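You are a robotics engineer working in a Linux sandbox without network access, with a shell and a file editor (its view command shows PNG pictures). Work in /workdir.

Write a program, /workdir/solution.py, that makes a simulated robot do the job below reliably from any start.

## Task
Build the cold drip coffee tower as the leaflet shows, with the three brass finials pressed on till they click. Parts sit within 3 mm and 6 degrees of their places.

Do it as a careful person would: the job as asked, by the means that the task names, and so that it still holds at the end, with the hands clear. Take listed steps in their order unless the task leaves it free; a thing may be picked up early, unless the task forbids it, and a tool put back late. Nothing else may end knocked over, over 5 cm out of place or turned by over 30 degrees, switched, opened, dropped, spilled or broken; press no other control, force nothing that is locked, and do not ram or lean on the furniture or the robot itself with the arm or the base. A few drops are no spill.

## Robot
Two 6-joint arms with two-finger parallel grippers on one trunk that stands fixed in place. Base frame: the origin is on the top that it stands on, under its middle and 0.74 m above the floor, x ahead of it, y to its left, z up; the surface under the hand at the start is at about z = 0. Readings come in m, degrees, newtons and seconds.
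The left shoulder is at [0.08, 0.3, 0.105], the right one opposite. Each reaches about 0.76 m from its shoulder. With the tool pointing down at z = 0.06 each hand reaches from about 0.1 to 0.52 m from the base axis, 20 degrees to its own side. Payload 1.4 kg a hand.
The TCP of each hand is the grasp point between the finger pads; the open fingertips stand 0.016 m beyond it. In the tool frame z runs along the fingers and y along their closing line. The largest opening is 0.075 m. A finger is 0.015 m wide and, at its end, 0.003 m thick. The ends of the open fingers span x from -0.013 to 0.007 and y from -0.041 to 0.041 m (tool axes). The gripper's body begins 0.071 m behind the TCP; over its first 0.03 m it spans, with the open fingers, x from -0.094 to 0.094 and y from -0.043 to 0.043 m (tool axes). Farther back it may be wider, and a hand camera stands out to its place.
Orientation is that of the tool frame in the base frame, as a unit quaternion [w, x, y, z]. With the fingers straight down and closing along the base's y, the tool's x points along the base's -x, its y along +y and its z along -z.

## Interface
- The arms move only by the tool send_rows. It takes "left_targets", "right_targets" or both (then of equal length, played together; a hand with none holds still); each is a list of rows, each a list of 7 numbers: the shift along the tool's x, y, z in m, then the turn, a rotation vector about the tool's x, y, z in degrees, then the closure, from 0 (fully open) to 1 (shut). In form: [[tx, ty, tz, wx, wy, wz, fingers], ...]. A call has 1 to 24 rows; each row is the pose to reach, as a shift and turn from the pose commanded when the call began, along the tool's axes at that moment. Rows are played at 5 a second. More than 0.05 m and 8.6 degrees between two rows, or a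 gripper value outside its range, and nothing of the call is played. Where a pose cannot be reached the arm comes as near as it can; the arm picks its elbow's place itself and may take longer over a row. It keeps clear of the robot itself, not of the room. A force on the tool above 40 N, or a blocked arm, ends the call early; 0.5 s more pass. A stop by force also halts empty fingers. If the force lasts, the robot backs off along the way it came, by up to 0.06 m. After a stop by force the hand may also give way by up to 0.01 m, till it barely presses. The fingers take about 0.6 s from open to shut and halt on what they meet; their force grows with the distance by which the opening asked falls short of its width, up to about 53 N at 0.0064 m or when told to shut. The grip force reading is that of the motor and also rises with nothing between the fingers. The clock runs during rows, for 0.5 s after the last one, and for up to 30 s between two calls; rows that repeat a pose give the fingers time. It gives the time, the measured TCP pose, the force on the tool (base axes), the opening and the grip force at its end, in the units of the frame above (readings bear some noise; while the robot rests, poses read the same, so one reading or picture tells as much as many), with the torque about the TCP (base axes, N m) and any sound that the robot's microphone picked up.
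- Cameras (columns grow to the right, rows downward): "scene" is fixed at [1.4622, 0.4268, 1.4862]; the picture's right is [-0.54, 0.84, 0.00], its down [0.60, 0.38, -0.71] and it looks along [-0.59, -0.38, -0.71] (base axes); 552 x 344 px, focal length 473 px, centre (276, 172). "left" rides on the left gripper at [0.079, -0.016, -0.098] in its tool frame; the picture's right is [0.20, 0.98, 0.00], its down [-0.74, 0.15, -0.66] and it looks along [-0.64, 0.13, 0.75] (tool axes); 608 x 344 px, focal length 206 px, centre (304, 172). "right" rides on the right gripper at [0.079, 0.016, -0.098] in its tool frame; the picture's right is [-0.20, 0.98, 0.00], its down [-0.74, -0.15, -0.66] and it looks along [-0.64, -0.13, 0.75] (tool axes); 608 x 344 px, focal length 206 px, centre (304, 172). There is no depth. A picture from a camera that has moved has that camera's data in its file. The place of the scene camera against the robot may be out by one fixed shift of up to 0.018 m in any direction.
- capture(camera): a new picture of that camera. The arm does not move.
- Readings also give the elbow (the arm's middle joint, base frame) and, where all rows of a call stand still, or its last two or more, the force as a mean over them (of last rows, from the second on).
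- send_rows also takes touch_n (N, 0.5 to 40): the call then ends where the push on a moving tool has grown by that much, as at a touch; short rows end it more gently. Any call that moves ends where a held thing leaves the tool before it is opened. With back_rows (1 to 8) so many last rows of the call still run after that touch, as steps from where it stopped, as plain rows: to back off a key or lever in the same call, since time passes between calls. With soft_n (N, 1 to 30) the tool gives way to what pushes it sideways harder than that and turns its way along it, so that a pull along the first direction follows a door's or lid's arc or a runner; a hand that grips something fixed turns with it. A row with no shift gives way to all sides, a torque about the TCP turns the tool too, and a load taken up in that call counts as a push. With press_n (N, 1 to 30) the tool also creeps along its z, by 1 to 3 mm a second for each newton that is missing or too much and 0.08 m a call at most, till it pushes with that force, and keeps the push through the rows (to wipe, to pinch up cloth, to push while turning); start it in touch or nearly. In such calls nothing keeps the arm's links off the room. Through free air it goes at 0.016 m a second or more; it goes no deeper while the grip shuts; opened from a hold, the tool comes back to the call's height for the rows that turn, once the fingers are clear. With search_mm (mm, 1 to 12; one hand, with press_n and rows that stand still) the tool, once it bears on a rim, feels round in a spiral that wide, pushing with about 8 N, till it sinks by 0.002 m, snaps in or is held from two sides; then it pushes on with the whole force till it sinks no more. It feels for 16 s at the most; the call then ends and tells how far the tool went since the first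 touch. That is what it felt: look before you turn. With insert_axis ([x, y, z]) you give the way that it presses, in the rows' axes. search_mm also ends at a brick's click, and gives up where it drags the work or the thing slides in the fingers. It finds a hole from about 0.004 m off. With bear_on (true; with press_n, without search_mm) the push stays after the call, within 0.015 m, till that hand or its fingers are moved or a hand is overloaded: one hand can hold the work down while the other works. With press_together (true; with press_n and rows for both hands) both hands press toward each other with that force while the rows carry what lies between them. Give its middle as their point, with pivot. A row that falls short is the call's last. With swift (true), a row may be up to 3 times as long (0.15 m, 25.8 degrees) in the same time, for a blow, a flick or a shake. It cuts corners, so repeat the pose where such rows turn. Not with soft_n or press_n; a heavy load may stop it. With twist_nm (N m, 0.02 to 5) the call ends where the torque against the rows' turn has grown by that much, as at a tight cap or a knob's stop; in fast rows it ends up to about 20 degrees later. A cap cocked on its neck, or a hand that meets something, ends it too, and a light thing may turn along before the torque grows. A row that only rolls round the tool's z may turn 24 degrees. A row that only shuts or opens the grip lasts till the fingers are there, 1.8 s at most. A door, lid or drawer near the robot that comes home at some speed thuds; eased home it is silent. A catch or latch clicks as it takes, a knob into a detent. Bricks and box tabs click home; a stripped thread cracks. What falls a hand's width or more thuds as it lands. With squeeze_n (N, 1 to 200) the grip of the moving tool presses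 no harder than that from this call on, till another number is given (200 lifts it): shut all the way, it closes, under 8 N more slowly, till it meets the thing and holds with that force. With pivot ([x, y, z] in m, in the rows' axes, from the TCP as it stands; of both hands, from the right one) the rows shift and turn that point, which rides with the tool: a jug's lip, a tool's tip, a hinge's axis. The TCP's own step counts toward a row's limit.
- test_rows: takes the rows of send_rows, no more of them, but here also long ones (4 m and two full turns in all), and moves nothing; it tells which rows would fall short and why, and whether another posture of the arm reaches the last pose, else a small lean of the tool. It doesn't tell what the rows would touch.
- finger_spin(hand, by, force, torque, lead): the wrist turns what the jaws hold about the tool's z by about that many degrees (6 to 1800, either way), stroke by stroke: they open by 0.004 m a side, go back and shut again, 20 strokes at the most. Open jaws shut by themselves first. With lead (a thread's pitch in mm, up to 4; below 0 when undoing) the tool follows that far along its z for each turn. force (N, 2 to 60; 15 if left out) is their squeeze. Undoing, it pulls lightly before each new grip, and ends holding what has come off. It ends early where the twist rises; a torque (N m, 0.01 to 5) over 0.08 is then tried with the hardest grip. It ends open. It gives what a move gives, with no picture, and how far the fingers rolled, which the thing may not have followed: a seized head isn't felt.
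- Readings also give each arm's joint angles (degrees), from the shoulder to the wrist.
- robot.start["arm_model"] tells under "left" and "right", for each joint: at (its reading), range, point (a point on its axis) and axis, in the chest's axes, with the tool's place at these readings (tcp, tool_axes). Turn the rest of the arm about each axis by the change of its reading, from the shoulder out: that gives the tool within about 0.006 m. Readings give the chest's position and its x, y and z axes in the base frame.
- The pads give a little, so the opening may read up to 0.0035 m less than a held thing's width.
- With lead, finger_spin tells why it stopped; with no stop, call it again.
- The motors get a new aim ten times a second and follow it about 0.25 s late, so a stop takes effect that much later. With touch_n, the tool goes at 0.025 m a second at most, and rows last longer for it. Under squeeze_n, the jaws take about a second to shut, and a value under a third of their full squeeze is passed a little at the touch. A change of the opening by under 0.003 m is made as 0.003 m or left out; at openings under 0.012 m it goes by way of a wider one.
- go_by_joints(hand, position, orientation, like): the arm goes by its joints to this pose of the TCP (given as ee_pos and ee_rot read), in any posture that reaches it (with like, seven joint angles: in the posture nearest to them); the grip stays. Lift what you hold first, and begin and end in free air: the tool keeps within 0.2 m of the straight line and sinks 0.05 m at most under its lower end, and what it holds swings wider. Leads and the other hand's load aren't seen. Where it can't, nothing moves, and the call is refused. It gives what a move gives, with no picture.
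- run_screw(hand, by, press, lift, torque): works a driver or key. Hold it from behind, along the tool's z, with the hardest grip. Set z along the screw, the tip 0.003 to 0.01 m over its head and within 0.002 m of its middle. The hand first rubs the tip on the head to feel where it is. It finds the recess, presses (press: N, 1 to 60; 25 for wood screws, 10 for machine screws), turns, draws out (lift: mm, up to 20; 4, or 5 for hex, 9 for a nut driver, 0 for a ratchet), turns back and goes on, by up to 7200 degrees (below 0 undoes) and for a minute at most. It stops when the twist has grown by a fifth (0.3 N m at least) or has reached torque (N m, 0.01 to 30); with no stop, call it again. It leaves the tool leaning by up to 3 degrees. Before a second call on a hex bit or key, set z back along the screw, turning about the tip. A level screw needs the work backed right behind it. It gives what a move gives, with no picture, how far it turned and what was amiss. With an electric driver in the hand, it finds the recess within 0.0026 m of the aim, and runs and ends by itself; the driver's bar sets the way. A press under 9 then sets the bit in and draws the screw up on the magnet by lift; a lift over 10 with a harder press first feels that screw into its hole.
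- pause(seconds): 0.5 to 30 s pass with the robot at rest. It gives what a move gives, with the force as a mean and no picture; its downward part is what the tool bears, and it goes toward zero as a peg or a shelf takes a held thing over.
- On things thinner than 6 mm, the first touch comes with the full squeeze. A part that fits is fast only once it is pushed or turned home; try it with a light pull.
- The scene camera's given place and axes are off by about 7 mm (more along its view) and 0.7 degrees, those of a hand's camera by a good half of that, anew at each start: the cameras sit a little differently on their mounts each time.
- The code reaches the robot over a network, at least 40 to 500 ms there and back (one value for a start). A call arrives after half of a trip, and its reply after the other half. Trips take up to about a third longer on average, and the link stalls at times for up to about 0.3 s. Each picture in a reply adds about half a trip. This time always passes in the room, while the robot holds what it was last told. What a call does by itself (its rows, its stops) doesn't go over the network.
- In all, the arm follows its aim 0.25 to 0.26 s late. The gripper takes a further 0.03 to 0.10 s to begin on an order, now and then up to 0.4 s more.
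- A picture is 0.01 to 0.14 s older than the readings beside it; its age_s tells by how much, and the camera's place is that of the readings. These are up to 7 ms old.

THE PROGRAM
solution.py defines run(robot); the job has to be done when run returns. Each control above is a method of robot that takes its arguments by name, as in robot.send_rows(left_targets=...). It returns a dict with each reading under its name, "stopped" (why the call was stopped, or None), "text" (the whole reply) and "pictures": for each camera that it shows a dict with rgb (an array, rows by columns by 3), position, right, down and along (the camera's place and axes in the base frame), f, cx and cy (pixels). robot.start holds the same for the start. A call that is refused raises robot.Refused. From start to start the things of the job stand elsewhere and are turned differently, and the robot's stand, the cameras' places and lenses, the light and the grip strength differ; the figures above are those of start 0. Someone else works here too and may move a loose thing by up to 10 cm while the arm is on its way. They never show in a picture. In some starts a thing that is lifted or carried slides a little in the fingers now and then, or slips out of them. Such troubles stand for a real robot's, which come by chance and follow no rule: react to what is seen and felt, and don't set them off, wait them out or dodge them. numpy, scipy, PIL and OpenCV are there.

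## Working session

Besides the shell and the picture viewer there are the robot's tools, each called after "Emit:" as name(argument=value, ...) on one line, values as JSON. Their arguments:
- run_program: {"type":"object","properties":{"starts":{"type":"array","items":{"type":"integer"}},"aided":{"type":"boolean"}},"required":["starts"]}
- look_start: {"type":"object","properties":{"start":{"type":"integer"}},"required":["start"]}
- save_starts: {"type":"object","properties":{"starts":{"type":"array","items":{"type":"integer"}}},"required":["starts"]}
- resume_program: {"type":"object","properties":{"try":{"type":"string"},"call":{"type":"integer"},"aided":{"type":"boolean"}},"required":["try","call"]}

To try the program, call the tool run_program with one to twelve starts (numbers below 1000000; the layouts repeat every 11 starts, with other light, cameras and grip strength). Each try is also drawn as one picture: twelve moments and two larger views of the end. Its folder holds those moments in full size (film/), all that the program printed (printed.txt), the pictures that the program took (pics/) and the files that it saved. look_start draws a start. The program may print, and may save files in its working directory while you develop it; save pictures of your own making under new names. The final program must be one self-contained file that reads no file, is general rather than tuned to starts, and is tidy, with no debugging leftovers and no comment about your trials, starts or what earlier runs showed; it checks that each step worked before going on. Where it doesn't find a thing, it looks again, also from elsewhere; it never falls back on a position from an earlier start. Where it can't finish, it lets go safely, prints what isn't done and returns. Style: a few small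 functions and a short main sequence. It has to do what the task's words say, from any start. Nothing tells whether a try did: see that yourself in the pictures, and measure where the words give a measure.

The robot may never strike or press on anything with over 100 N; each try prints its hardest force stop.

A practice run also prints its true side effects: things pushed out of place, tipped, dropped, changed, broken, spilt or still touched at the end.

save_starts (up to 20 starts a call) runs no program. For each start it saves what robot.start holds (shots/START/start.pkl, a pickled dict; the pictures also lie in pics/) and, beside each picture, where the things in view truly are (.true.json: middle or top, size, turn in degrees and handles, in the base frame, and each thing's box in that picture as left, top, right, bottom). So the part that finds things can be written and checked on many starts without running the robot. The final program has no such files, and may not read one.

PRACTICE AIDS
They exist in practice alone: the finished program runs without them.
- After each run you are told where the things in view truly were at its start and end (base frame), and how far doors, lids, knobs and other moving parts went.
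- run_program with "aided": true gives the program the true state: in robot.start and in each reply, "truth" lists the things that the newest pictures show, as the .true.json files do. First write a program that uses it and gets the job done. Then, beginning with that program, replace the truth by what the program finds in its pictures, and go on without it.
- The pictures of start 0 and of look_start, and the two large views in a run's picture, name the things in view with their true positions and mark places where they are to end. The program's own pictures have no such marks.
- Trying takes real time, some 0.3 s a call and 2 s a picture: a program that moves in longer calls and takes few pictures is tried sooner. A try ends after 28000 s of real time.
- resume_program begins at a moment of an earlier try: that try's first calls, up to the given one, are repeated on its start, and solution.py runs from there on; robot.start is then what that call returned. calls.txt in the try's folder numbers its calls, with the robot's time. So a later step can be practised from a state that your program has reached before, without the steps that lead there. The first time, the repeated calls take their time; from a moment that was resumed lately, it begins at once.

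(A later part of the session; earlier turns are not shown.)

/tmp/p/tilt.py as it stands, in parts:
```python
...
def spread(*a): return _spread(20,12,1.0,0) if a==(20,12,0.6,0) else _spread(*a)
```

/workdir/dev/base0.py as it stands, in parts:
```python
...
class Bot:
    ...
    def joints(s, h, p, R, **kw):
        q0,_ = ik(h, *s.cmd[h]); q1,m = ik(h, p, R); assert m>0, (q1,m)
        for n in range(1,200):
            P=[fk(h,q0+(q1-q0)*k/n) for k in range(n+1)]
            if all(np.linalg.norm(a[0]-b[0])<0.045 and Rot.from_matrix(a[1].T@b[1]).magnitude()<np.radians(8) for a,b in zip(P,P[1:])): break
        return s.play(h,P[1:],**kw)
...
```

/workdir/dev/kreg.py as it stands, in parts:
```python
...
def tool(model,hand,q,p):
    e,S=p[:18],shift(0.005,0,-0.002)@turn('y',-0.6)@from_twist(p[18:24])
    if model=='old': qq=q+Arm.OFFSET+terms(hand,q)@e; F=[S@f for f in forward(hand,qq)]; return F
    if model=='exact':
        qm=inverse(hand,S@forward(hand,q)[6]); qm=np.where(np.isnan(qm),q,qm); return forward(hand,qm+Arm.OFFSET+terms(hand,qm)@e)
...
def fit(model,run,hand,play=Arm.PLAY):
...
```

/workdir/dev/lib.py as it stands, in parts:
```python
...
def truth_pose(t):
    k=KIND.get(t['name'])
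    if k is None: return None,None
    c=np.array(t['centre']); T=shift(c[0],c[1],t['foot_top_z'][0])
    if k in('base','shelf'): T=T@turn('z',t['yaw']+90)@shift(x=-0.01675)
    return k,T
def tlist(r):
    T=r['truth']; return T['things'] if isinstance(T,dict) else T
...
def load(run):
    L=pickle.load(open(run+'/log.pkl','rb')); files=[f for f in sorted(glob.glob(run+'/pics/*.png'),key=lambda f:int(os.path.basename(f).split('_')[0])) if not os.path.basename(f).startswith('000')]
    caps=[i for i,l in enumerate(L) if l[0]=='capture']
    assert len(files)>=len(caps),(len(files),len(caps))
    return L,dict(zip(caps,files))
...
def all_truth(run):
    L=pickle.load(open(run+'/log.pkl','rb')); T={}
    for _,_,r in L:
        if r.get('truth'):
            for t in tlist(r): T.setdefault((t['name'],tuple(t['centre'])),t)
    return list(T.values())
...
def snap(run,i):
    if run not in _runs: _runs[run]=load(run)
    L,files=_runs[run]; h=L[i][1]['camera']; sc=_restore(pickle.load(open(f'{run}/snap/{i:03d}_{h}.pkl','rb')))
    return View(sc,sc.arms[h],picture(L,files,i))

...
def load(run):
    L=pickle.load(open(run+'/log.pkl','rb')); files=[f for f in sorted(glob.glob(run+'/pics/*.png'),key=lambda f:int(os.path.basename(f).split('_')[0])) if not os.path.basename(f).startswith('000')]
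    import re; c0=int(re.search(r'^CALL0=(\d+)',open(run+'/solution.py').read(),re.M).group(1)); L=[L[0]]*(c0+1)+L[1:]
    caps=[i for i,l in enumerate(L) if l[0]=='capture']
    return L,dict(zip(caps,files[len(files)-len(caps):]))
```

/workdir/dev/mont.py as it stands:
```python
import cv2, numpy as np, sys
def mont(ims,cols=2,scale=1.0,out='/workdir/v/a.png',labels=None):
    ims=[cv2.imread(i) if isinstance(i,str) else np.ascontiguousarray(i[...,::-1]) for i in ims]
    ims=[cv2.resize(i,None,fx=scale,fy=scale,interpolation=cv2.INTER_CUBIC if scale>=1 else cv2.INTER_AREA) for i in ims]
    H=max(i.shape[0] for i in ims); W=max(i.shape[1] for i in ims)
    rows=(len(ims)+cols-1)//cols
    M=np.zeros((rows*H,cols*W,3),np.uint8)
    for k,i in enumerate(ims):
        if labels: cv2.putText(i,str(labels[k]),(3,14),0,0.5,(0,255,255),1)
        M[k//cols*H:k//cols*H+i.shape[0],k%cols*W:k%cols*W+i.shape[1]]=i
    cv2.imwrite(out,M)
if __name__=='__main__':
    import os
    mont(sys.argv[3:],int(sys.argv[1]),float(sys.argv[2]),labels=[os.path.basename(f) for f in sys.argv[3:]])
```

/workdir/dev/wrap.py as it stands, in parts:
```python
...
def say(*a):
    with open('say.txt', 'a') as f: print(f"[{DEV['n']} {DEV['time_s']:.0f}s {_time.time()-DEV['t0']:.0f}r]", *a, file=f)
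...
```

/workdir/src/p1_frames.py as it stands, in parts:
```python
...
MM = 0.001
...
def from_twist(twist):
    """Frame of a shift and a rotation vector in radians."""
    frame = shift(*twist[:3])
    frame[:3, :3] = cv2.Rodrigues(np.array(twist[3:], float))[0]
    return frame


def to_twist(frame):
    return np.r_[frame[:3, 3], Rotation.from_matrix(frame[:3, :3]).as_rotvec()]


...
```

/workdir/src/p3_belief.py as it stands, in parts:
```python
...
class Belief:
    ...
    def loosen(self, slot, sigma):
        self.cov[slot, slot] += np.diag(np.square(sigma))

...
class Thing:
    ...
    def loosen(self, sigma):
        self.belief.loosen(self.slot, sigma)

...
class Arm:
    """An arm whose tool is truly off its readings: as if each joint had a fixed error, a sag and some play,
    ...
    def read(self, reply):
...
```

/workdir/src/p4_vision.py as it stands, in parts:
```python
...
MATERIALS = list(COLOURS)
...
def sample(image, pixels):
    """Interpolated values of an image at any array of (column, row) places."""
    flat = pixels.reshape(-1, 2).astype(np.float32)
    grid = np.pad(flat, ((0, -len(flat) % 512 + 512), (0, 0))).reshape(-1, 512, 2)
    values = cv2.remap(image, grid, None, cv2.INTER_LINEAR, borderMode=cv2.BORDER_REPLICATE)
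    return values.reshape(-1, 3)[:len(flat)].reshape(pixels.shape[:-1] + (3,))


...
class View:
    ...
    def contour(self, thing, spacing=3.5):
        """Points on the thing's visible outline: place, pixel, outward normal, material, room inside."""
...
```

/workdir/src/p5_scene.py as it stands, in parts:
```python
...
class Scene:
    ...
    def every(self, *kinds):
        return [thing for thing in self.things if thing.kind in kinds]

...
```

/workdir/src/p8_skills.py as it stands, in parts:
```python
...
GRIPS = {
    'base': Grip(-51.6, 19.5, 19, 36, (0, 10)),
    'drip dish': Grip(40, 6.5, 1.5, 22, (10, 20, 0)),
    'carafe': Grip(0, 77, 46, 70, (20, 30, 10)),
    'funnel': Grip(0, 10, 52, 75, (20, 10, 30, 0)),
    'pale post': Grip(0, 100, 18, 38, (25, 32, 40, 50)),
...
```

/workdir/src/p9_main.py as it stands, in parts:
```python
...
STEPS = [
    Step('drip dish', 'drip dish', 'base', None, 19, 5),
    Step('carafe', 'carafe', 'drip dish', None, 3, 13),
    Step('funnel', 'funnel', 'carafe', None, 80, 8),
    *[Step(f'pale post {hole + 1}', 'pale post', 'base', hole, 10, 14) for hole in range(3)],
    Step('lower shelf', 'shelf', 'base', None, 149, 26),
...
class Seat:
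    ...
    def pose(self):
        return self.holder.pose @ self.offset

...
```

View /workdir/v/a.png

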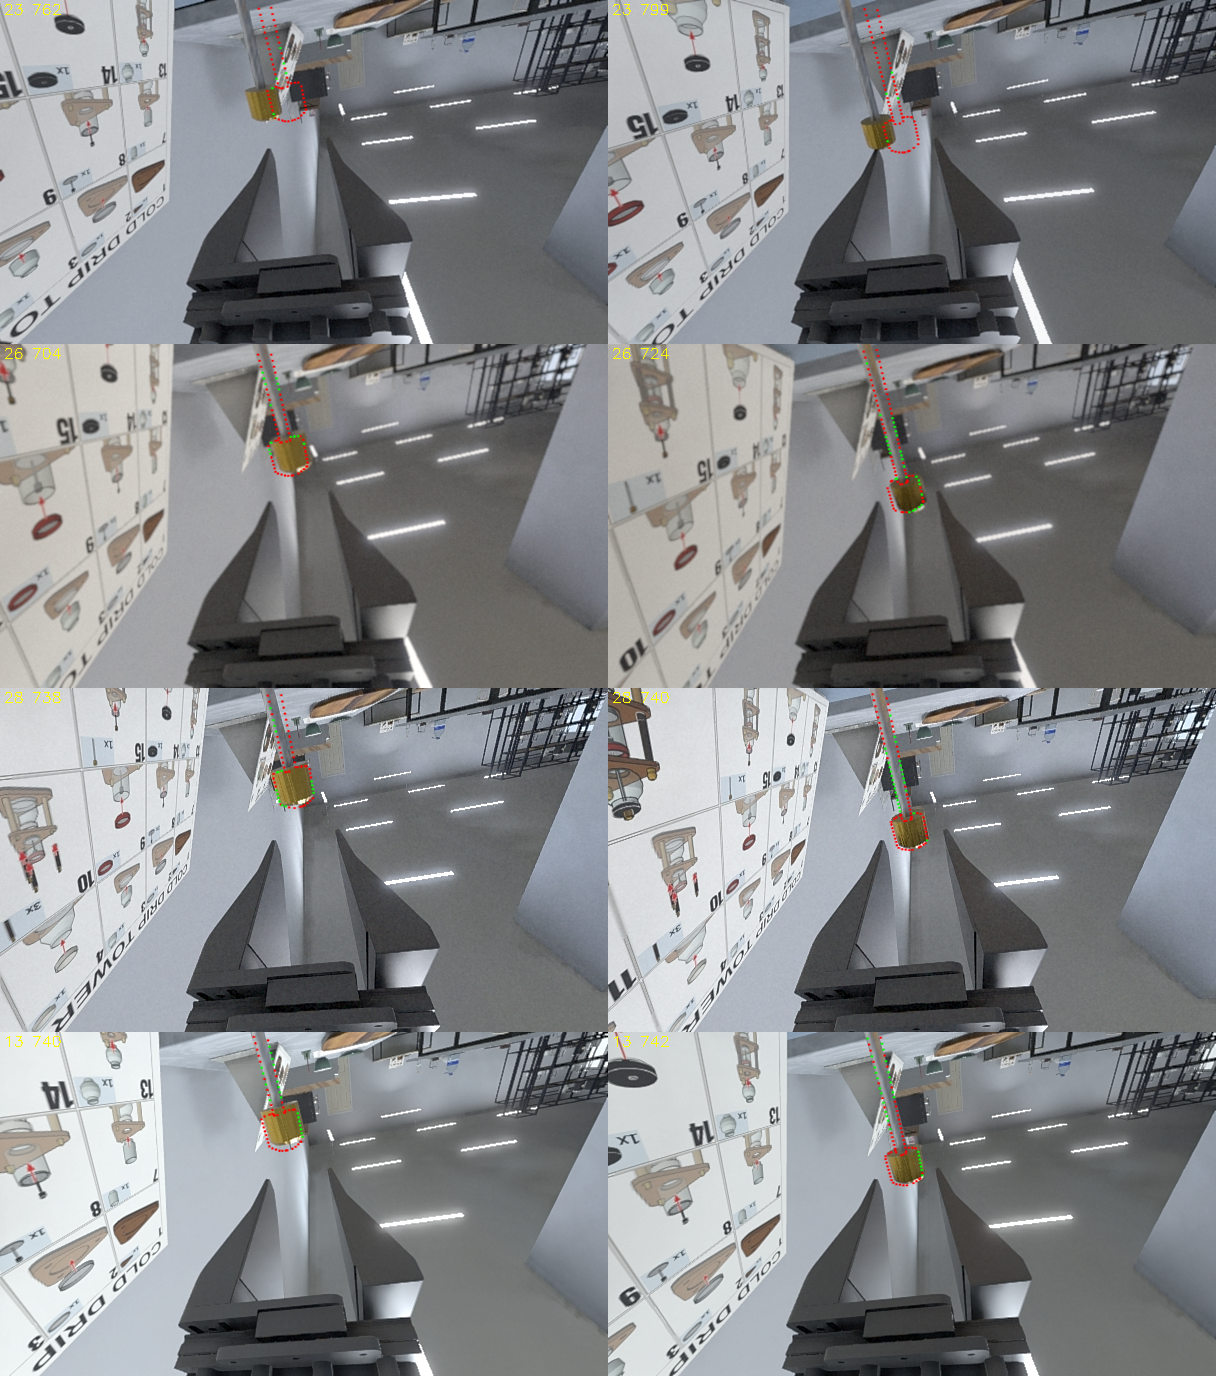

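```bash
sleep 420; cat /tmp/sh1.txt
```

```text
== -
024_start13 base [2. 4.] glob [-2. -1.] pale [ 3. -6.] S [-5.  3. -3.  2. -7.] off [ 0.1 -0.  -0.9 -2.3  0.2 -1.6]
      end S [ -3.   2.   0.   2. -13.] dri:3 car:3 fun:7(4s) pal:8 pal:4 pal:3 she:7(4s) cof:4 fil:6(3s) spr:2 dar:1 dar:7 she:4 fin:1 fin:2 fin:1 glo:4 lid:4
024_start23 base [ 7. -2.] glob [ 1. -4.] pale [ 14. -11.] S [28. -3.  6. 12. 11.] off [ 0.3 -0.9  0.4  3.5 -0.4  0.1]
      end S [28. -3.  0. 16.  8.] dri:3 car:5(3s) fun:2 pal:11(3s) pal:6 pal:2 pal:11(4s) she:8(5s) cof:6 fil:9(5s) spr:5 dar:10(5s) dar:7(3s) dar:6 she:6(3s) fin:9 fin:7 fin:5 glo:13(4s) lid:5
024_start25 base [ 4. -1.] glob [ 1. -1.] pale [12. -6.] S [-19.  -2.   7. -14.  15.] off [-0.1 -0.6  0.6 -7.6  0.4  2.9]
      end S [-16.  -1.   4.  -0.  -1.] dri:1 car:5 fun:5 pal:8 pal:10(4s) pal:6 she:5 cof:8(4s) fil:8(4s) spr:3 dar:10(4s) she:5 fin:16(5s) fin:5 fin:4 glo:4 lid:3
024_start26 base [ 1. -3.] glob [-6. -4.] pale [ 7. -9.] S [10. -3. -1. -3. -5.] off [ 0.  -0.   0.1 -0.7 -0.2  1.1]
      end S [10. -3. -0. -0. -9.] dri:2 car:3 fun:6(3s) pal:10(3s) pal:6 pal:5 she:7(4s) cof:4 fil:2 spr:1 dar:6 dar:7 dar:2 she:3 fin:3 fin:1 fin:3 glo:3 lid:2
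024_start27 base [ 4. -0.] glob [-0. -3.] pale [ 7. -4.] S [14.  0. -1.  2.  1.] off [-0.  -0.4 -0.3  0.7  0.7  3.1]
      end S [14. -0.  2.  8. -3.] dri:2 car:3 fun:4 pal:6 pal:7(3s) pal:3 she:6(5s) cof:4 fil:7(4s) spr:2 dar:3 dar:3 dar:4 she:3 fin:8(4s) fin:2
024_start28 base [ 1. -3.] glob [ 0. -5.] pale [ 2. -8.] S [ 4. -4. -2. -4. -7.] off [-0.2  0.1  0.  -1.6 -0.7  3.6]
      end S [ 4. -5. -3. -4. -0.] dri:3 car:4 fun:5
024_start29 base [ 2. -5.] glob [-0. -5.] pale [ 9. -8.] S [  5.  -2.  -5.  -6. -18.] off [ 0.3  0.6 -0.2 -1.4  1.3  0.5]
      end S [  5.   1.   1.   0. -18.] dri:4 car:3 fun:5 pal:7 pal:6 pal:2 she:3 cof:9(4s) fil:8(4s) spr:2 dar:4 dar:5 she:3 fin:3 fin:1 fin:2 fin:3 glo:5 lid:2
024_start30 base [ 2. -2.] glob [-1. -4.] pale [ 4. -2.] S [ 6. -1. -3. -4. -2.] off [-0.2  0.3 -0.5 -0.7 -0.5  0.7]
      end S [ 7. -3. -0. -1. -4.] dri:2 car:2 fun:2 pal:5 pal:2 pal:2 she:7(5s) cof:5 fil:8(4s) spr:3 dar:6 dar:1 dar:3 she:5 fin:2 fin:2 fin:1 glo:2 lid:1
199s rms about the common shift base 2.2 shel 2.4 drip 3.6 funn 2.6 filt 1.5 spre 1.7 cara 2.3 coff 2.9 glob 3.9 dark 6.9 pale 7.1 post mean [ 7.3 -6.8]
131 first looks: rms 5.4 90% 7.9 max 15.9; sigmas rms 2.3 90% 4.0 max 5.4; sd 4.8
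== /tmp/p/tilt.py
024_start13 base [2. 5.] glob [-1. -2.] pale [ 1. -6.] S [ -4.   5.  -3.   5. -12.] off [-0.   0.2 -1.  -2.2  0.4 -1.5]
      end S [ -3.   3.   0.   2. -14.] dri:4 car:2 fun:7(4s) pal:9 pal:4 pal:3 she:4 cof:6 fil:6(3s) spr:2 dar:1 dar:7 she:4 fin:1 fin:1 fin:1 glo:2 lid:4
024_start23 base [ 7. -1.] glob [ 2. -3.] pale [ 14. -10.] S [27. -1.  6. 13. 12.] off [ 0.2 -0.9  0.4  3.5 -0.3  0.1]
      end S [29. -2.  1. 16.  9.] dri:3 car:5(3s) fun:2 pal:11 pal:6 pal:2 pal:11(4s) she:8(5s) cof:6 fil:9(5s) spr:5 dar:10(5s) dar:7(3s) dar:6 she:6(3s) fin:9 fin:5 fin:5 glo:13(5s) lid:5
024_start25 base [ 3. -0.] glob [-0.  0.] pale [12. -5.] S [-19.  -1.   3. -13.  12.] off [-0.1 -0.7  0.3 -7.1  0.3  2.7]
      end S [-17.  -0.   3.  -0.  -3.] dri:2 car:4 fun:4 pal:6 pal:14(4s) pal:7 she:4 cof:7(3s) fil:8(5s) spr:3 dar:10(4s) she:4 fin:16(5s) fin:4 fin:3 glo:3 lid:3
024_start26 base [ 0. -3.] glob [-5. -5.] pale [ 6. -9.] S [10. -2. -2. -2. -7.] off [-0.1  0.   0.2 -0.5 -0.1  1.1]
      end S [10. -2. -0. -0. -9.] dri:2 car:3 fun:5(3s) pal:11(3s) pal:6 pal:4 she:7(4s) cof:4 fil:2 spr:1 dar:6 dar:6 dar:2 she:3 fin:2 fin:1 fin:3 glo:3 lid:2
024_start27 base [ 3. -0.] glob [-1. -3.] pale [ 7. -4.] S [13.  0. -1.  2.  1.] off [ 0.  -0.3 -0.3  0.7  0.8  3.1]
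      end S [13. -0.  2.  8. -3.] dri:2 car:3 fun:5 pal:8 pal:8(4s) pal:3 she:6(5s) cof:4 fil:6(4s) spr:2 dar:4 dar:4 dar:4 she:4 fin:7(3s) fin:2
024_start28 base [ 2. -3.] glob [-1. -5.] pale [ 5. -4.] S [ 5. -4.  1.  2.  4.] off [-0.3 -0.9 -0.3 -1.  -0.9  3. ]
      end S [ 5. -5. -1.  1.  7.] dri:2 car:3 fun:4
024_start29 base [ 1. -4.] glob [-0. -4.] pale [ 8. -7.] S [  6.  -0.  -5.  -8. -23.] off [ 0.2  0.8 -0.1 -1.7  1.3  0.4]
      end S [  5.   2.   1.  -0. -20.] dri:5 car:3 fun:5 pal:7 pal:6 pal:3 she:2 cof:9(4s) fil:8(5s) spr:2 dar:4 dar:5 she:3 fin:3 fin:1 fin:2 fin:3 glo:5 lid:3
024_start30 base [ 2. -3.] glob [-1. -5.] pale [ 3. -3.] S [ 5. -2. -3. -3. -1.] off [-0.3  0.3 -0.6 -0.7 -0.5  0.7]
      end S [ 6. -3.  0. -1. -2.] dri:2 car:2 fun:2 pal:6 pal:2 pal:2 she:7(5s) cof:5 fil:7(4s) spr:3 dar:6 dar:1 dar:2 she:5 fin:2 fin:2 fin:1 glo:2 lid:1
186s rms about the common shift base 2.5 shel 2.3 drip 3.6 funn 2.5 filt 1.5 spre 1.3 cara 2.1 coff 2.8 glob 3.7 dark 6.8 pale 6.9 post mean [ 7.  -6.1]
131 first looks: rms 5.4 90% 8.4 max 15.7; sigmas rms 2.3 90% 3.9 max 5.5; sd 4.8
== /tmp/p/noise.py
024_start13 base [2. 4.] glob [-2. -1.] pale [ 3. -6.] S [-5.  3. -3.  2. -7.] off [ 0.1 -0.  -0.9 -2.3  0.2 -1.6]
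      end S [ -5.   4.  -0.   2. -12.] dri:3 car:4 fun:7 pal:10 pal:5 pal:2 she:8(3s) cof:7 fil:6 spr:3 dar:1 dar:8 she:5 fin:1 fin:3 fin:1 glo:9
024_start23 base [ 7. -2.] glob [ 1. -4.] pale [ 14. -11.] S [28. -3.  6. 12. 11.] off [ 0.3 -0.9  0.4  3.5 -0.4  0.1]
      end S [31. -2.  0. 10.  3.] dri:2 car:6 fun:3 pal:8 pal:7 pal:2 pal:5 she:14(6s) cof:6 fil:6 spr:3 dar:11(3s) dar:10 dar:7 she:12(4s) fin:3 fin:4 fin:5 glo:13(4s) lid:6
```

```bash
cd /workdir; export OMP_NUM_THREADS=1 OPENBLAS_NUM_THREADS=1; sleep 30; tail -4 /tmp/sh1.txt; time python3 dev/kreg.py old; cat > /tmp/q3.py <<'EOF'
exec(open('/workdir/dev/lib.py').read())
res=pickle.load(open('/tmp/kreg.pkl','rb'))
for run in ('024_start23','024_start25'):
    p,R=res['old',run,'right']; print(run,'mount',(p[24:]*1000).round())
    for chi,play,o,r,_ in R:
        if o['joints'][0]<-45 or chi>15: print(o['i'],o['joints'].round().astype(int),'chi %.0f'%chi,'play',play.round(1),'r',(r*1000).round().astype(int),o['load'])
EOF
python3 /tmp/q3.py
```

```text
024_start25 base [ 4. -1.] glob [ 1. -1.] pale [12. -6.] S [-19.  -2.   7. -14.  15.] off [-0.1 -0.6  0.6 -7.6  0.4  2.9]
      end S [-12.  -0.   3.   3. -17.] dri:2 car:5 fun:3 pal:10 pal:10 pal:3 she:4 cof:7 fil:6 spr:4 dar:8 she:4 fin:14(4s) fin:5 fin:2 glo:6 lid:3
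024_start26 base [ 1. -3.] glob [-6. -4.] pale [ 7. -9.] S [10. -3. -1. -3. -5.] off [ 0.  -0.   0.1 -0.7 -0.2  1.1]
      end S [ 11.  -1.  -2.  -2. -11.] dri:3 car:3 fun:4 pal:8 pal:6 pal:2 she:10(4s) cof:5 fil:2 spr:2 dar:8 dar:7 dar:2 she:3 fin:2 fin:2 fin:3 glo:5 lid:4
old 022_start22 chi mean 3.0 med 1.4 90% 8.0 off [ 0.1 -0.6 -0.4  1.4  0.   0.6] sag [ 0.   0.1  0.3 -0.2  0. ] bl [ 0.1 -0.  -0.   0.1  0. ] S [13. -1. -5. -2.  5.]
old 022_start23 chi mean 3.9 med 2.3 90% 7.6 off [ 0.6 -0.4 -1.3  4.8  0.2  0.6] sag [0.  0.2 0.2 0.3 0. ] bl [ 0.1 -0.  -0.   0.2  0.1] S [24. -0. -0. 17. 10.]
old 022_start25 chi mean 2.1 med 1.5 90% 4.3 off [ 0.2  0.4 -0.9 -5.5  0.4  3.2] sag [ 0.   0.   0.1 -0.2 -0. ] bl [ 0.2 -0.   0.   0.1 -0. ] S [-16.  -2.   0.   1.  -9.]
old 022_start27 chi mean 3.5 med 3.1 90% 5.8 off [ 0.1  0.3 -0.6  0.6  0.7  3.2] sag [ 0.   0.1  0.7  0.2 -0. ] bl [ 0.4 -0.  -0.  -0.1 -0.1] S [11. -1.  1.  6. -7.]
old 022_start28 chi mean 3.2 med 1.7 90% 5.5 off [-0.5  0.2 -0.6 -0.3 -1.   3. ] sag [ 0.   0.  -0.2  0.3 -0. ] bl [ 0. -0.  0.  0. -0.] S [ 5. -1. -3.  2.  0.]
old 022_start29 chi mean 2.0 med 1.2 90% 5.1 off [ 0.2  0.6 -0.2 -1.2  1.2  0.2] sag [ 0.   0.   0.   0.2 -0. ] bl [ 0.1 -0.   0.   0.1 -0. ] S [  4.   2.  -5.  -4. -19.]
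old 022_start30 chi mean 4.1 med 1.7 90% 11.0 off [-0.2 -0.1 -0.1 -1.2 -0.6  1.2] sag [ 0.   0.   0.4 -0.  -0. ] bl [-0.  -0.   0.  -0.1 -0. ] S [ 4. -1. -3. -4. -0.]
old 024_start13 chi mean 3.4 med 1.7 90% 9.1 off [ 0.1  0.7 -0.9 -2.5  0.2 -1.5] sag [ 0.   0.1  0.1  0.1 -0. ] bl [ 0.3 -0.  -0.   0.1 -0.1] S [ -2.   1.  -2.   1. -14.]
old 024_start23 chi mean 3.8 med 2.2 90% 6.6 off [ 0.6 -0.6 -0.6  4.6  0.2  0.4] sag [0.  0.1 0.1 0.3 0. ] bl [ 0.2 -0.   0.   0.1  0.2] S [25.  1. -2. 18.  9.]
old 024_start25 chi mean 2.9 med 1.6 90% 7.4 off [ 0.2 -0.  -0.5 -5.7  0.4  3.3] sag [ 0.1  0.   0.3 -0.3 -0. ] bl [ 0.4 -0.   0.   0.1 -0.1] S [-16.  -3.   3.   0.  -7.]
old 024_start26 chi mean 3.4 med 2.1 90% 8.4 off [-0.4  0.3 -0.4 -0.1 -0.2  1. ] sag [ 0.   0.1  0.3  0.4 -0. ] bl [ 0.2 -0.   0.   0.2 -0. ] S [ 10.   0.  -5.  -3. -14.]
old 024_start27 chi mean 5.8 med 3.6 90% 12.9 off [-0.   0.7 -0.7  1.2  0.8  3.1] sag [ 0.   0.  -0.1 -0.2  0. ] bl [ 0.2 -0.   0.1 -0.   0. ] S [11.  0. -5.  8. -7.]
old 024_start28 chi mean 3.4 med 1.7 90% 8.1 off [-0.4 -0.5 -0.2 -0.9 -1.   3.1] sag [ 0.1  0.   0.3  0.3 -0. ] bl [ 0.2 -0.   0.   0.  -0. ] S [ 5. -2. -2.  1. -1.]
old 024_start29 chi mean 2.6 med 1.7 90% 6.6 off [ 0.3  0.5  0.1 -1.8  1.2  0.2] sag [ 0.   0.   0.4  0.6 -0. ] bl [ 0.2  0.   0.   0.1 -0. ] S [  3.   2.  -3.  -0. -20.]
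old 024_start30 chi mean 3.6 med 1.9 90% 7.4 off [-0.3 -0.3 -0.2 -1.1 -0.7  1.1] sag [0.  0.  0.4 0.3 0. ] bl [ 0.2 -0.  -0.  -0.1  0. ] S [ 4. -1. -3. -4.  1.]
024_start23 mount [ 3.  4. -4.  0.  1.  1.]
4 [-37 -26  88  82  84  86] chi 15 play [ 0.2 -0.2  0.1 -0.3  0.4 -0.2] r [  1   7  -4 -26   0   4] None
6 [-68  -8  74  83  86  81] chi 2 play [ 0.1 -0.  -0.1 -0.1  0.1 -0.5] r [-2  1  0 -4  0 11] None
8 [-88 -25  86  82  98  93] chi 13 play [-0.2  0.  -0.  -0.4  1.  -0.6] r [ -6   0  -3 -10  10   5] None
143 [-69  16  63  80  68 -60] chi 2 play [-0.3 -0.1 -0.   0.1 -0.1 -0.1] r [-2  0  1  3 -2 -3] None
145 [-69  10  83  66  68 -61] chi 0 play [-0.  -0.  -0.   0.1 -0.1 -0. ] r [0 0 0 3 0 1] None
176 [-75  13  68  82 114  79] chi 4 play [ 0.2  0.1 -0.2 -0.4  0.1 -0.1] r [ 2 -2  0 -7  2  5] None
179 [-76  11  81  75 114  80] chi 1 play [ 0.  -0.1 -0.1 -0.2  0.3 -0.1] r [ 0  0  0 -6  5  3] None
183 [-92  -1  87  76  79  43] chi 1 play [ 0.   0.   0.1  0.1  0.1 -0.3] r [-1  4 -1 -7  0  6] None
185 [-90   4  87  74  65  28] chi 2 play [ 0.   0.   0.1  0.   0.  -0.2] r [ -2   5  -1 -13  -4   4] None
187 [-90 -21 102  76  78  31] chi 3 play [-0.1  0.1  0.1  0.   0.4 -0.3] r [-4 -1 -1  3  0  5] None
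191 [-112    4   97   55   54   58] chi 1 play [ 0.   0.1  0.1  0.  -0.1  0.2] r [-1  2  0 -3 -6 -4] None
195 [-61  52  40  77 104  21] chi 4 play [ 0.1  0.1  0.1 -0.  -0.4  0.4] r [  1   3  -1  -4 -13   1] None
199 [-59  50  50  78 104  20] chi 4 play [ 0.1  0.   0.1  0.1 -0.  -0.2] r [-2  5  0 -1  1 26] None
210 [-67  10  73  76  84  51] chi 0 play [ 0.  -0.1  0.   0.1  0.  -0.2] r [-1  1  0 -1 -1  6] None
212 [-69  11  81  68  69  52] chi 1 play [ 0.2 -0.1 -0.1  0.1 -0.1  0. ] r [1 1 1 2 0 5] None
214 [-71  -8  95  76  74  29] chi 1 play [-0.1 -0.   0.   0.1  0.1 -0.1] r [-1 -1  0  4  0  2] None
216 [-92   1  86  76  76  33] chi 2 play [ 0.   0.   0.1  0.1  0.1 -0.2] r [ -2   5  -1 -10  -3   6] None
218 [-82  20  65  74  72  52] chi 1 play [ 0.2 -0.2 -0.1  0.  -0.1 -0.1] r [ 2  3  2 -9  1  4] None
222 [-84   0  83  62  89  -2] chi 1 play [-0.1  0.   0.   0.   0.1 -0.1] r [-3  0 -1 -2  0  9] None
224 [-83  -1  96  52  89  -3] chi 1 play [-0.1  0.   0.   0.1  0.1 -0.1] r [-2 -1  1  9  3  3] None
251 [-74   3  81  63  86  -7] chi 1 play [-0.1  0.   0.   0.1 -0.   0.3] r [  2  -1   1   9  -1 -14] None
253 [-75  -1  96  52  86 -10] chi 3 play [-0.   0.   0.   0.2 -0.   0.3] r [ 2 -1  2 19  4 -8] None
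285 [-47 -24 139  37 107  38] chi 17 play [ 0.  -0.2 -0.4  0.6  0.1  0.1] r [ 0  0  5  8  4 -3] None
371 [ 14 -30  97  70  89  -4] chi 29 play [-0.2 -0.7 -0.3  0.8 -0.3 -0.3] r [-6 -4  4  5  1 13] None
410 [-55  16  71  68 130  65] chi 1 play [ 0.1 -0.1 -0.   0.   0.1 -0.1] r [1 0 1 2 4 1] None
412 [-57  14  86  57 130  66] chi 2 play [ 0.2 -0.1 -0.1  0.  -0.2  0. ] r [ 3  3  3  7 -8 11] None
417 [-56  10  94  49 128  61] chi 2 play [ 0.2 -0.1 -0.1  0.  -0.  -0.1] r [ 4 10 -2 -7 11 30] dark post
440 [-65  18  67  75 123  68] chi 0 play [ 0. -0. -0. -0.  0. -0.] r [ 0  0  1  4 -2  6] None
442 [-66  15  81  65 124  70] chi 2 play [ 0.2 -0.  -0.   0.  -0.1 -0.1] r [ 3  3  2  8 -3 15] None
681 [ 16 -47  96  66  74  -9] chi 36 play [-0.2 -0.3 -0.2 -0.8 -0.9  1.4] r [ -1   2   0  43 -15   2] None
024_start25 mount [-1.  0.  6.  0. -6.  1.]
9 [-53 -40 101  83 120 -82] chi 7 play [ 0.2 -0.2 -0.1 -0.2  0.6 -0.6] r [  2   1   4 -15  16   4] None
151 [-47  35  41  84  78 -28] chi 1 play [-0.1 -0.   0.   0.1 -0.1 -0. ] r [-2  0  0  1 -5  3] None
153 [-47  25  67  67  79 -29] chi 1 play [-0.2  0.   0.  -0.1 -0.2  0.1] r [-1 -1 -1  3 -7 -1] None
185 [-58  13  72  78  74 -38] chi 1 play [-0.1  0.   0.   0.  -0.2 -0. ] r [-1  0 -1  2 -5  1] None
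187 [-58  11  84  67  75 -40] chi 2 play [-0.2 -0.   0.1  0.1 -0.3 -0.2] r [-2 -1 -1  4 -5  4] None
205 [ 13 -11 115  63  70 -51] chi 17 play [-0.3  0.7 -0.1 -0.3 -0.4  0. ] r [ 4  0 -1  6 23 -5] pale post
215 [-48  19  64  76  96  12] chi 0 play [ 0.1  0.   0.   0.  -0.1  0. ] r [ 0  0  0  2 -1  3] None
217 [-48  16  78  64  97  12] chi 1 play [-0.   0.   0.   0.  -0.1  0.1] r [  2  -1   1   8  -1 -12] None
243 [-54 -11 133  38  80 -25] chi 2 play [ 0.1  0.1 -0.1  0.1  0.  -0.1] r [0 0 1 4 5 4] None
245 [-54  -9 137  32  81 -25] chi 1 play [ 0.1 -0.  -0.1  0.2  0.1  0. ] r [ 0  0  1  1  4 -1] None
333 [  4 -24  99  69  90  -3] chi 17 play [ 0.2 -0.3 -0.2  0.6 -0.1 -0.6] r [ -2  -2   4 -11  15  26] None
372 [-69  17  73  72  53 -61] chi 2 play [-0.2  0.2  0.  -0.  -0.1 -0.1] r [ 1 -3 -2  6 -1  6] None
374 [-70  15  86  62  53 -62] chi 1 play [-0.1  0.1  0.   0.1 -0.   0.1] r [ 0  0  0  9  3 -2] None
399 [-60   4  97  35  71 -20] chi 1 play [-0.  -0.   0.   0.1 -0.   0. ] r [-2  0  1  4  1  5] None
401 [-60   5 106  24  71 -21] chi 1 play [-0.1 -0.   0.1  0.1  0.   0. ] r [-3  1  0  6 -1  0] None
real	0m32.250s
user	0m29.393s
sys	0m0.168s
```

```bash
cd /workdir; export OMP_NUM_THREADS=1 OPENBLAS_NUM_THREADS=1; tail -3 /tmp/sh1.txt; cat > /tmp/q4.py <<'EOF'
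exec(open('/workdir/dev/kreg.py').read().split("def job")[0])
import re
res=pickle.load(open('/tmp/kreg.pkl','rb'))
for run in sys.argv[1:]:
    p,_=res['old',run,'right']; run='runs/'+run; T=open(run+'/say.txt').read(); TT=[truth_pose(t) for t in all_truth(run)]; print(run)
    M=Arm.MOUNT@from_twist(p[24:30])
    for k,xyz,i in re.findall(r'choose ([a-z ]+) \[[^\]]*\] \[([^\]]*)\].*\n(?:.*\n)*?\[(\d+) \S+ \S+\] pick',T):
        v=snap(run,int(i)); sc=v.scene; a=sc.arms['right']; t=min([t for t in sc.every(k) if t.known],key=lambda t:norm(t.pose[:3,3]-np.array(xyz.split(),float)))
        P=min((P for kk,P in TT if kk==k),key=lambda P:norm(P[:3,3]-t.pose[:3,3]),default=None)
        if P is None or norm(P[:3,3]-t.pose[:3,3])>0.03: continue
        C=tool('old','right',a.joints,p)[6]@M; g=np.array([0,0,GRIPS[k].tips*MM,1]); f=lambda x:str((x*1000).round().astype(int))
        def st():
            c=a.camera.pose; rel=C[:3,:3]@((inv(c)@t.pose@g)-(inv(C)@P@g))[:3]
            return f'part {f(t.pose[:3,3]-P[:3,3])} cam {f(c[:3,3]-C[:3,3])} {f(to_twist(c@inv(C))[3:])} rel {f(rel)}'
        s0=st(); t.loosen(spread(1.5,0,0,0)); v.fit(a.fingers); sh=v.fit(t) or 0; v.fit(t.root); print(i,k[:6],a.joints.round().astype(int),s0,'->',st(),round(sh,2))
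EOF
python3 /tmp/q4.py 024_start23 024_start25 | sed 's/  */ /g;s/\[ /[/g'
```

```text
      end S [13. -2.  3.  9. -9.] dri:1 car:3 fun:6 pal:7 pal:7 pal:2 she:8(3s) cof:4 fil:5 spr:4 dar:4 dar:4 dar:2 she:3 fin:7 fin:1
024_start28 base [ 1. -3.] glob [ 0. -5.] pale [ 2. -8.] S [ 4. -4. -2. -4. -7.] off [-0.2  0.1  0.  -1.6 -0.7  3.6]
      end S [ 6. -6. -1. -2.  1.] dri:3 car:3
runs/024_start23
52 drip d [14 20 94 48 90 -1] part [1 0 0] cam [1 0 -3] [-6 0 10] rel [0 1 4] -> part [1 2 0] cam [2 -1 -2] [-5 -10 10] rel [-2 3 2] 0.72
77 carafe [42 -5 108 50 90 -2] part [3 0 0] cam [4 0 -3] [-1 5 7] rel [0 -1 4] -> part [4 1 0] cam [3 -1 0] [4 -4 5] rel [1 1 0] 0.76
117 funnel [60 -16 132 37 90 0] part [5 0 0] cam [3 0 -3] [-5 1 -4] rel [2 1 4] -> part [3 -1 0] cam [3 0 -4] [-8 1 -7] rel [-1 1 5] 0.92
143 pale p [-69 16 63 80 68 -60] part [12 -10 0] cam [3 1 1] [-7 -6 1] rel [8 -9 -1] -> part [9 -5 0] cam [2 0 1] [-13 -9 -9] rel [4 0 -3] 0.96
176 pale p [-75 13 68 82 114 79] part [6 0 0] cam [3 2 0] [-3 1 1] rel [3 0 0] -> part [6 -1 0] cam [4 -3 -3] [-6 -1 4] rel [1 3 2] 1.0
222 pale p [-84 0 83 62 89 -2] part [0 0 -1] cam [4 0 -1] [-6 -1 2] rel [-5 1 0] -> part [2 0 -1] cam [4 0 -2] [-1 -2 -1] rel [-3 0 2] 0.96
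251 pale p [-74 3 81 63 86 -7] part [4 2 -2] cam [4 0 -2] [-9 -1 -2] rel [-1 2 -1] -> part [-1 4 -2] cam [9 0 -2] [-3 -22 -28] rel [-12 4 -1] 1.0
285 shelf [-47 -24 139 37 107 38] part [5 2 0] cam [5 -1 -2] [-5 2 1] rel [0 3 1] -> part [5 -4 0] cam [4 -1 1] [-12 1 -1] rel [1 -2 -3] 0.69
316 coffee [40 19 85 35 88 -4] part [3 -1 0] cam [5 2 -2] [1 -4 -5] rel [-2 -2 2] -> part [5 2 0] cam [4 0 -2] [-3 -2 -4] rel [1 3 2] 0.77
342 filter [52 4 111 23 95 5] part [4 -3 0] cam [5 1 -2] [1 -3 -5] rel [-1 -4 2] -> part [7 1 0] cam [4 -2 -1] [-10 -5 -5] rel [2 4 1] 0.8
377 spread [71 -6 130 15 88 -4] part [4 -5 0] cam [3 0 -2] [-4 0 -10] rel [1 -4 3] -> part [5 -1 0] cam [3 -1 -4] [-4 -3 -13] rel [0 1 4] 0.92
410 dark p [-55 16 71 68 130 65] part [1 0 -2] cam [4 -1 -1] [-2 1 -1] rel [-3 1 -1] -> part [-3 6 -2] cam [7 -5 -2] [-9 -7 -11] rel [-9 10 0] 0.95
440 dark p [-65 18 67 75 123 68] part [6 1 -2] cam [5 -2 -1] [-2 1 0] rel [1 2 -1] -> part [5 2 -2] cam [8 -1 -4] [1 3 19] rel [-5 4 2] 1.0
474 dark p [-70 11 77 64 128 60] part [3 2 -3] cam [4 -2 -1] [-1 1 1] rel [-2 4 -1] -> part [2 3 -3] cam [8 -1 -3] [4 -1 18] rel [-8 5 0] 0.98
512 shelf [-19 17 106 24 127 51] part [2 -1 0] cam [5 -2 -2] [-2 2 0] rel [-3 1 2] -> part [2 -2 0] cam [5 -2 2] [0 -5 -1] rel [-3 0 -2] 0.69
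696 globe [55 16 99 5 98 5] part [0 -3 0] cam [3 1 -2] [-1 4 -2] rel [-2 -4 2] -> part [0 1 0] cam [6 -3 -3] [-8 8 -18] rel [-7 6 4] 0.66
762 needle [-86 -22 148 -32 97 0] part [3 3 0] cam [6 -4 0] [4 -7 2] rel [-2 4 1] -> part [3 3 0] cam [6 -4 0] [4 -7 2] rel [-2 4 1] 0.33
779 needle [-85 -23 147 -31 98 1] part [2 5 0] cam [6 -4 -1] [6 -5 0] rel [-3 5 2] -> part [2 5 0] cam [6 -4 -1] [6 -5 0] rel [-3 5 2] 0.37
797 needle [-86 -23 147 -32 98 0] part [0 3 0] cam [5 -4 -1] [7 -2 0] rel [-5 3 2] -> part [-3 3 0] cam [7 -4 1] [2 10 18] rel [-13 3 -1] 0.54
runs/024_start25
58 drip d [19 25 90 59 90 2] part [-3 0 0] cam [0 -1 -1] [0 -14 6] rel [-4 0 0] -> part [-1 0 0] cam [0 0 -1] [-2 -14 10] rel [-2 -1 0] 0.79
95 carafe [40 1 104 58 88 -8] part [1 0 0] cam [1 2 -2] [7 0 2] rel [0 -3 1] -> part [2 2 0] cam [1 1 0] [8 -4 0] rel [0 1 -1] 0.71
125 funnel [55 -17 134 47 93 7] part [0 0 0] cam [1 2 -2] [-2 8 1] rel [0 -1 3] -> part [-1 0 0] cam [2 2 -2] [-4 6 -2] rel [-3 -2 3] 0.81
151 pale p [-47 35 41 84 78 -28] part [12 -6 0] cam [1 4 6] [-35 2 1] rel [12 -5 -8] -> part [8 -2 0] cam [4 5 3] [-13 -3 -11] rel [4 -3 -3] 0.9
185 pale p [-58 13 72 78 74 -38] part [5 2 1] cam [2 3 2] [-25 9 3] rel [4 4 -2] -> part [4 3 0] cam [5 4 -1] [-2 2 -5] rel [-1 0 2] 0.76
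215 pale p [-48 19 64 76 96 12] part [3 1 -1] cam [1 2 0] [-18 10 4] rel [3 2 -2] -> part [3 2 -1] cam [4 3 -3] [-2 1 7] rel [-2 0 1] 1.0
243 shelf [-54 -11 133 38 80 -25] part [2 2 0] cam [1 0 0] [-14 6 2] rel [2 4 1] -> part [1 3 0] cam [2 2 1] [-2 7 7] rel [-1 1 0] 0.74
272 coffee [45 25 77 46 90 -2] part [0 -1 0] cam [1 2 -1] [4 0 7] rel [0 -4 1] -> part [1 1 0] cam [1 0 1] [5 -3 4] rel [0 0 -1] 0.66
298 filter [53 3 115 25 94 4] part [0 -2 0] cam [1 1 -1] [1 -3 0] rel [-2 -4 0] -> part [3 2 0] cam [1 -1 2] [1 -7 -2] rel [1 2 -3] 0.98
340 spread [61 13 107 62 54 -91] part [1 -1 0] cam [-1 1 -1] [10 3 4] rel [3 -3 0] -> part [0 1 0] cam [-1 0 -3] [10 12 0] rel [1 0 2] 1.0
372 dark p [-69 17 73 72 53 -61] part [4 1 -1] cam [2 0 2] [-18 7 3] rel [2 3 -3] -> part [4 1 -1] cam [6 -1 -3] [3 1 5] rel [-1 1 3] 0.92
399 dark p [-60 4 97 35 71 -20] part [3 1 -1] cam [2 -1 0] [-12 9 1] rel [2 3 -2] -> part [3 1 -1] cam [3 1 -1] [1 5 3] rel [1 0 0] 0.96
426 dark p [-49 9 91 32 90 -3] part [1 1 -1] cam [1 -1 0] [-9 8 0] rel [1 3 -2] -> part [1 1 -1] cam [2 1 -1] [1 3 2] rel [-1 -1 0] 0.96
457 shelf [-30 8 123 9 86 -7] part [0 1 0] cam [1 -1 -1] [-8 6 0] rel [0 2 2] -> part [0 1 0] cam [1 1 2] [-2 3 2] rel [-1 -1 -1] 0.76
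679 globe [53 26 87 12 97 2] part [-1 -2 0] cam [0 1 0] [4 1 3] rel [-1 -3 -1] -> part [-2 -2 0] cam [1 0 1] [1 -2 0] rel [-3 -2 -1] 0.5
719 lid [64 13 116 20 50 -46] part [0 -3 0] cam [-1 0 0] [4 0 4] rel [2 -4 0] -> part [-1 -3 0] cam [0 0 -2] [2 1 2] rel [0 -3 2] 0.8
754 needle [-65 -21 150 -24 89 -5] part [3 2 -1] cam [3 -2 1] [-6 2 2] rel [3 1 -2] -> part [3 1 -1] cam [3 0 -2] [13 -8 -2] rel [4 -1 2] 0.71
```

```bash
cd /workdir; export OMP_NUM_THREADS=1 OPENBLAS_NUM_THREADS=1; cat > /tmp/q5.py <<'EOF'
exec(open('/workdir/dev/lib.py').read())
for run in sys.argv[1:]:
    L=pickle.load(open('runs/'+run+'/log.pkl','rb')); seen=[]; print(run)
    for i,(n,kw,r) in enumerate(L):
        new=[]
        for t in (tlist(r) if r.get('truth') else []):
            c=np.array(t['centre'])
            if c[1]<-0.55 and t['name'] in('drip needle','dark post','brass finial') and t['foot_top_z'][0]<0.03 and not any(norm(c-s)<0.0015 for s in seen): seen.append(c); new.append(f"{t['name'][:6]} {(c*1000).round().astype(int)}")
        if new: print(i,' '.join(new))
EOF
python3 /tmp/q5.py 024_start23 024_start25 024_start26| sed 's/  */ /g;s/\[ /[/g'; grep -n "STEP" runs/024_start23/say.txt | tr '\n' ' ' | cut -c1-900
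```

```text
024_start23
0 dark p [249 -667 91] dark p [199 -675 91] dark p [150 -683 91] drip n [103 -691 65]
196 dark p [243 -651 91] dark p [197 -671 91] dark p [148 -680 91]
198 dark p [243 -654 91] dark p [196 -669 91]
199 dark p [242 -658 91]
200 dark p [242 -656 91] dark p [146 -679 91]
203 dark p [239 -659 91] dark p [192 -669 91] dark p [144 -679 91]
204 dark p [190 -669 91] dark p [141 -680 91]
235 drip n [90 -694 65]
024_start25
0 dark p [356 -664 91] dark p [306 -661 91] dark p [256 -657 91]
70 drip n [208 -655 65]
024_start26
0 dark p [248 -691 91] dark p [198 -696 91] dark p [148 -701 91]
7:[25 92s 161r] STEP drip dish 30:[73 155s 202r] STEP carafe 46:[112 203s 237r] STEP funnel 57:[138 244s 263r] STEP pale post 1 68:[170 295s 299r] STEP pale post 2 89:[246 425s 393r] STEP pale post 3 100:[280 478s 429r] STEP lower shelf 110:[311 532s 463r] STEP coffee cylinder 120:[338 576s 489r] STEP filter 133:[372 625s 522r] STEP spreader 144:[404 672s 553r] STEP dark post 1 154:[434 726s 584r] STEP dark post 2 165:[469 782s 617r] STEP dark post 3 177:[507 843s 658r] STEP upper shelf 187:[535 892s 688r] STEP finial 1 208:[594 974s 762r] STEP finial 2 228:[646 1053s 832r] STEP finial 3 246:[692 1128s 901r] STEP globe 258:[729 1178s 941r] STEP lid 268:[756 1223s 972r] STEP needle 307:    undone = assemble(scene) if persist(scene, 'survey', 3, survey) else [step.name for step in STEPS] 
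```

```bash
sleep 45; tail -2 /tmp/sh1.txt; cd /workdir; export OMP_NUM_THREADS=1 OPENBLAS_NUM_THREADS=1; cat > /tmp/q6.py <<'EOF'
exec(open('/workdir/dev/lib.py').read())
import re
B=MATERIALS.index('brass'); out=collections.defaultdict(list)
def one(run):
    T=open(run+'/say.txt').read(); res=[]
    for blk in T.split('STEP ')[1:]:
        name=blk.split('\n')[0]; kind=[s for s in STEPS if s.name==name][0].kind
        if kind not in('finial','needle','pale post','dark post'): continue
        for c,tag in re.findall(r'\[(\d+) \d+s \d+r\] (pick|lifted|hover|near|down|after) ',blk)[:8]:
          for i in ([int(c)] if tag in('pick','lifted') else [int(c)-1,int(c)]):
            v=snap(run,i); sc=v.scene; R=sc.arms['right']; t=R.load or min([t for t in sc.every(kind) if t.known],key=lambda t:norm(t.middle-R.pose[:3,3]))
            v.fit(R.fingers); sh=v.fit(t) or 0
            if sh<0.6: continue
            P,uv,n,m,room=v.contour(t); k=(m==B)&(room>3)
            if k.sum()<5: continue
            uv,n=uv[k],n[k]; f=lambda d:sample(v.colour,uv+d*n)
            res.append((kind,np.stack([f(-2),f(2),f(-7),f(-3)],1),room[k]))
    return res
import multiprocessing as mp
with mp.Pool(2) as p:
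    for res in p.imap(one,[r for r in sorted(glob.glob('runs/024*')+glob.glob('runs/022*')) if r[-2:] not in('23','27')]):
        for k,a,room in res: out[k].append(np.c_[a.reshape(len(a),-1),room])
pickle.dump({k:np.concatenate(v) for k,v in out.items()},open('/tmp/brass.pkl','wb'))
for k,v in out.items():
    A=np.concatenate(v); print(k,len(A))
    for j,nm in enumerate(('inner','outer')): print('  ',nm,*[np.percentile(A[:,3*j+c],[2,10,30,50,70,90,98]).round(2) for c in (0,1)])
    print('   step b',np.percentile(A[:,4]-A[:,1],[2,10,30,50,70,90]).round(2),' inside step b',np.percentile((A[:,10]-A[:,7])[A[:,12]>6],[10,50,70,90,98]).round(2))
EOF
python3 /tmp/q6.py
```

```text
223s rms about the common shift base 2.2 shel 2.4 drip 3.6 funn 2.6 filt 1.5 spre 1.7 cara 2.3 coff 2.9 glob 3.9 dark 6.9 pale 7.1 post mean [ 7.3 -6.8]
129 first looks: rms 5.6 90% 8.3 max 14.2; sigmas rms 1.8 90% 2.8 max 5.6; sd 6.3
pale post 4486
   inner [0.15 0.25 0.32 0.35 0.38 0.43 0.49] [-1.16 -1.05 -0.9  -0.75 -0.53 -0.34 -0.16]
   outer [-0.    0.03  0.11  0.16  0.29  0.36  0.46] [-0.6  -0.46 -0.34 -0.26 -0.12 -0.02  0.  ]
   step b [-0.02  0.09  0.32  0.5   0.63  0.77]  inside step b [-0.04  0.11  0.21  0.45  0.64]
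dark post 3881
   inner [0.11 0.17 0.26 0.3  0.33 0.36 0.4 ] [-1.1  -1.   -0.83 -0.62 -0.37 -0.18 -0.09]
   outer [0.01 0.07 0.1  0.12 0.15 0.23 0.31] [-0.38 -0.32 -0.19 -0.12 -0.09 -0.05 -0.01]
   step b [0.01 0.1  0.26 0.46 0.63 0.77]  inside step b [-0.15  0.08  0.19  0.43  0.62]
finial 6360
   inner [0.21 0.26 0.31 0.33 0.37 0.49 0.61] [-1.26 -1.02 -0.86 -0.77 -0.67 -0.52 -0.36]
   outer [0.01 0.07 0.11 0.15 0.24 0.39 0.44] [-0.49 -0.42 -0.3  -0.16 -0.11 -0.05 -0.01]
   step b [0.16 0.34 0.48 0.57 0.66 0.78]  inside step b [-0.01  0.17  0.27  0.45  0.64]
needle 1585
   inner [0.17 0.22 0.27 0.3  0.33 0.36 0.41] [-0.9  -0.82 -0.69 -0.58 -0.46 -0.3  -0.18]
   outer [0.09 0.1  0.12 0.14 0.16 0.19 0.23] [-0.36 -0.28 -0.21 -0.17 -0.12 -0.08 -0.04]
   step b [0.06 0.17 0.3  0.4  0.5  0.61]  inside step b [-0.06  0.09  0.15  0.26  0.42]
```

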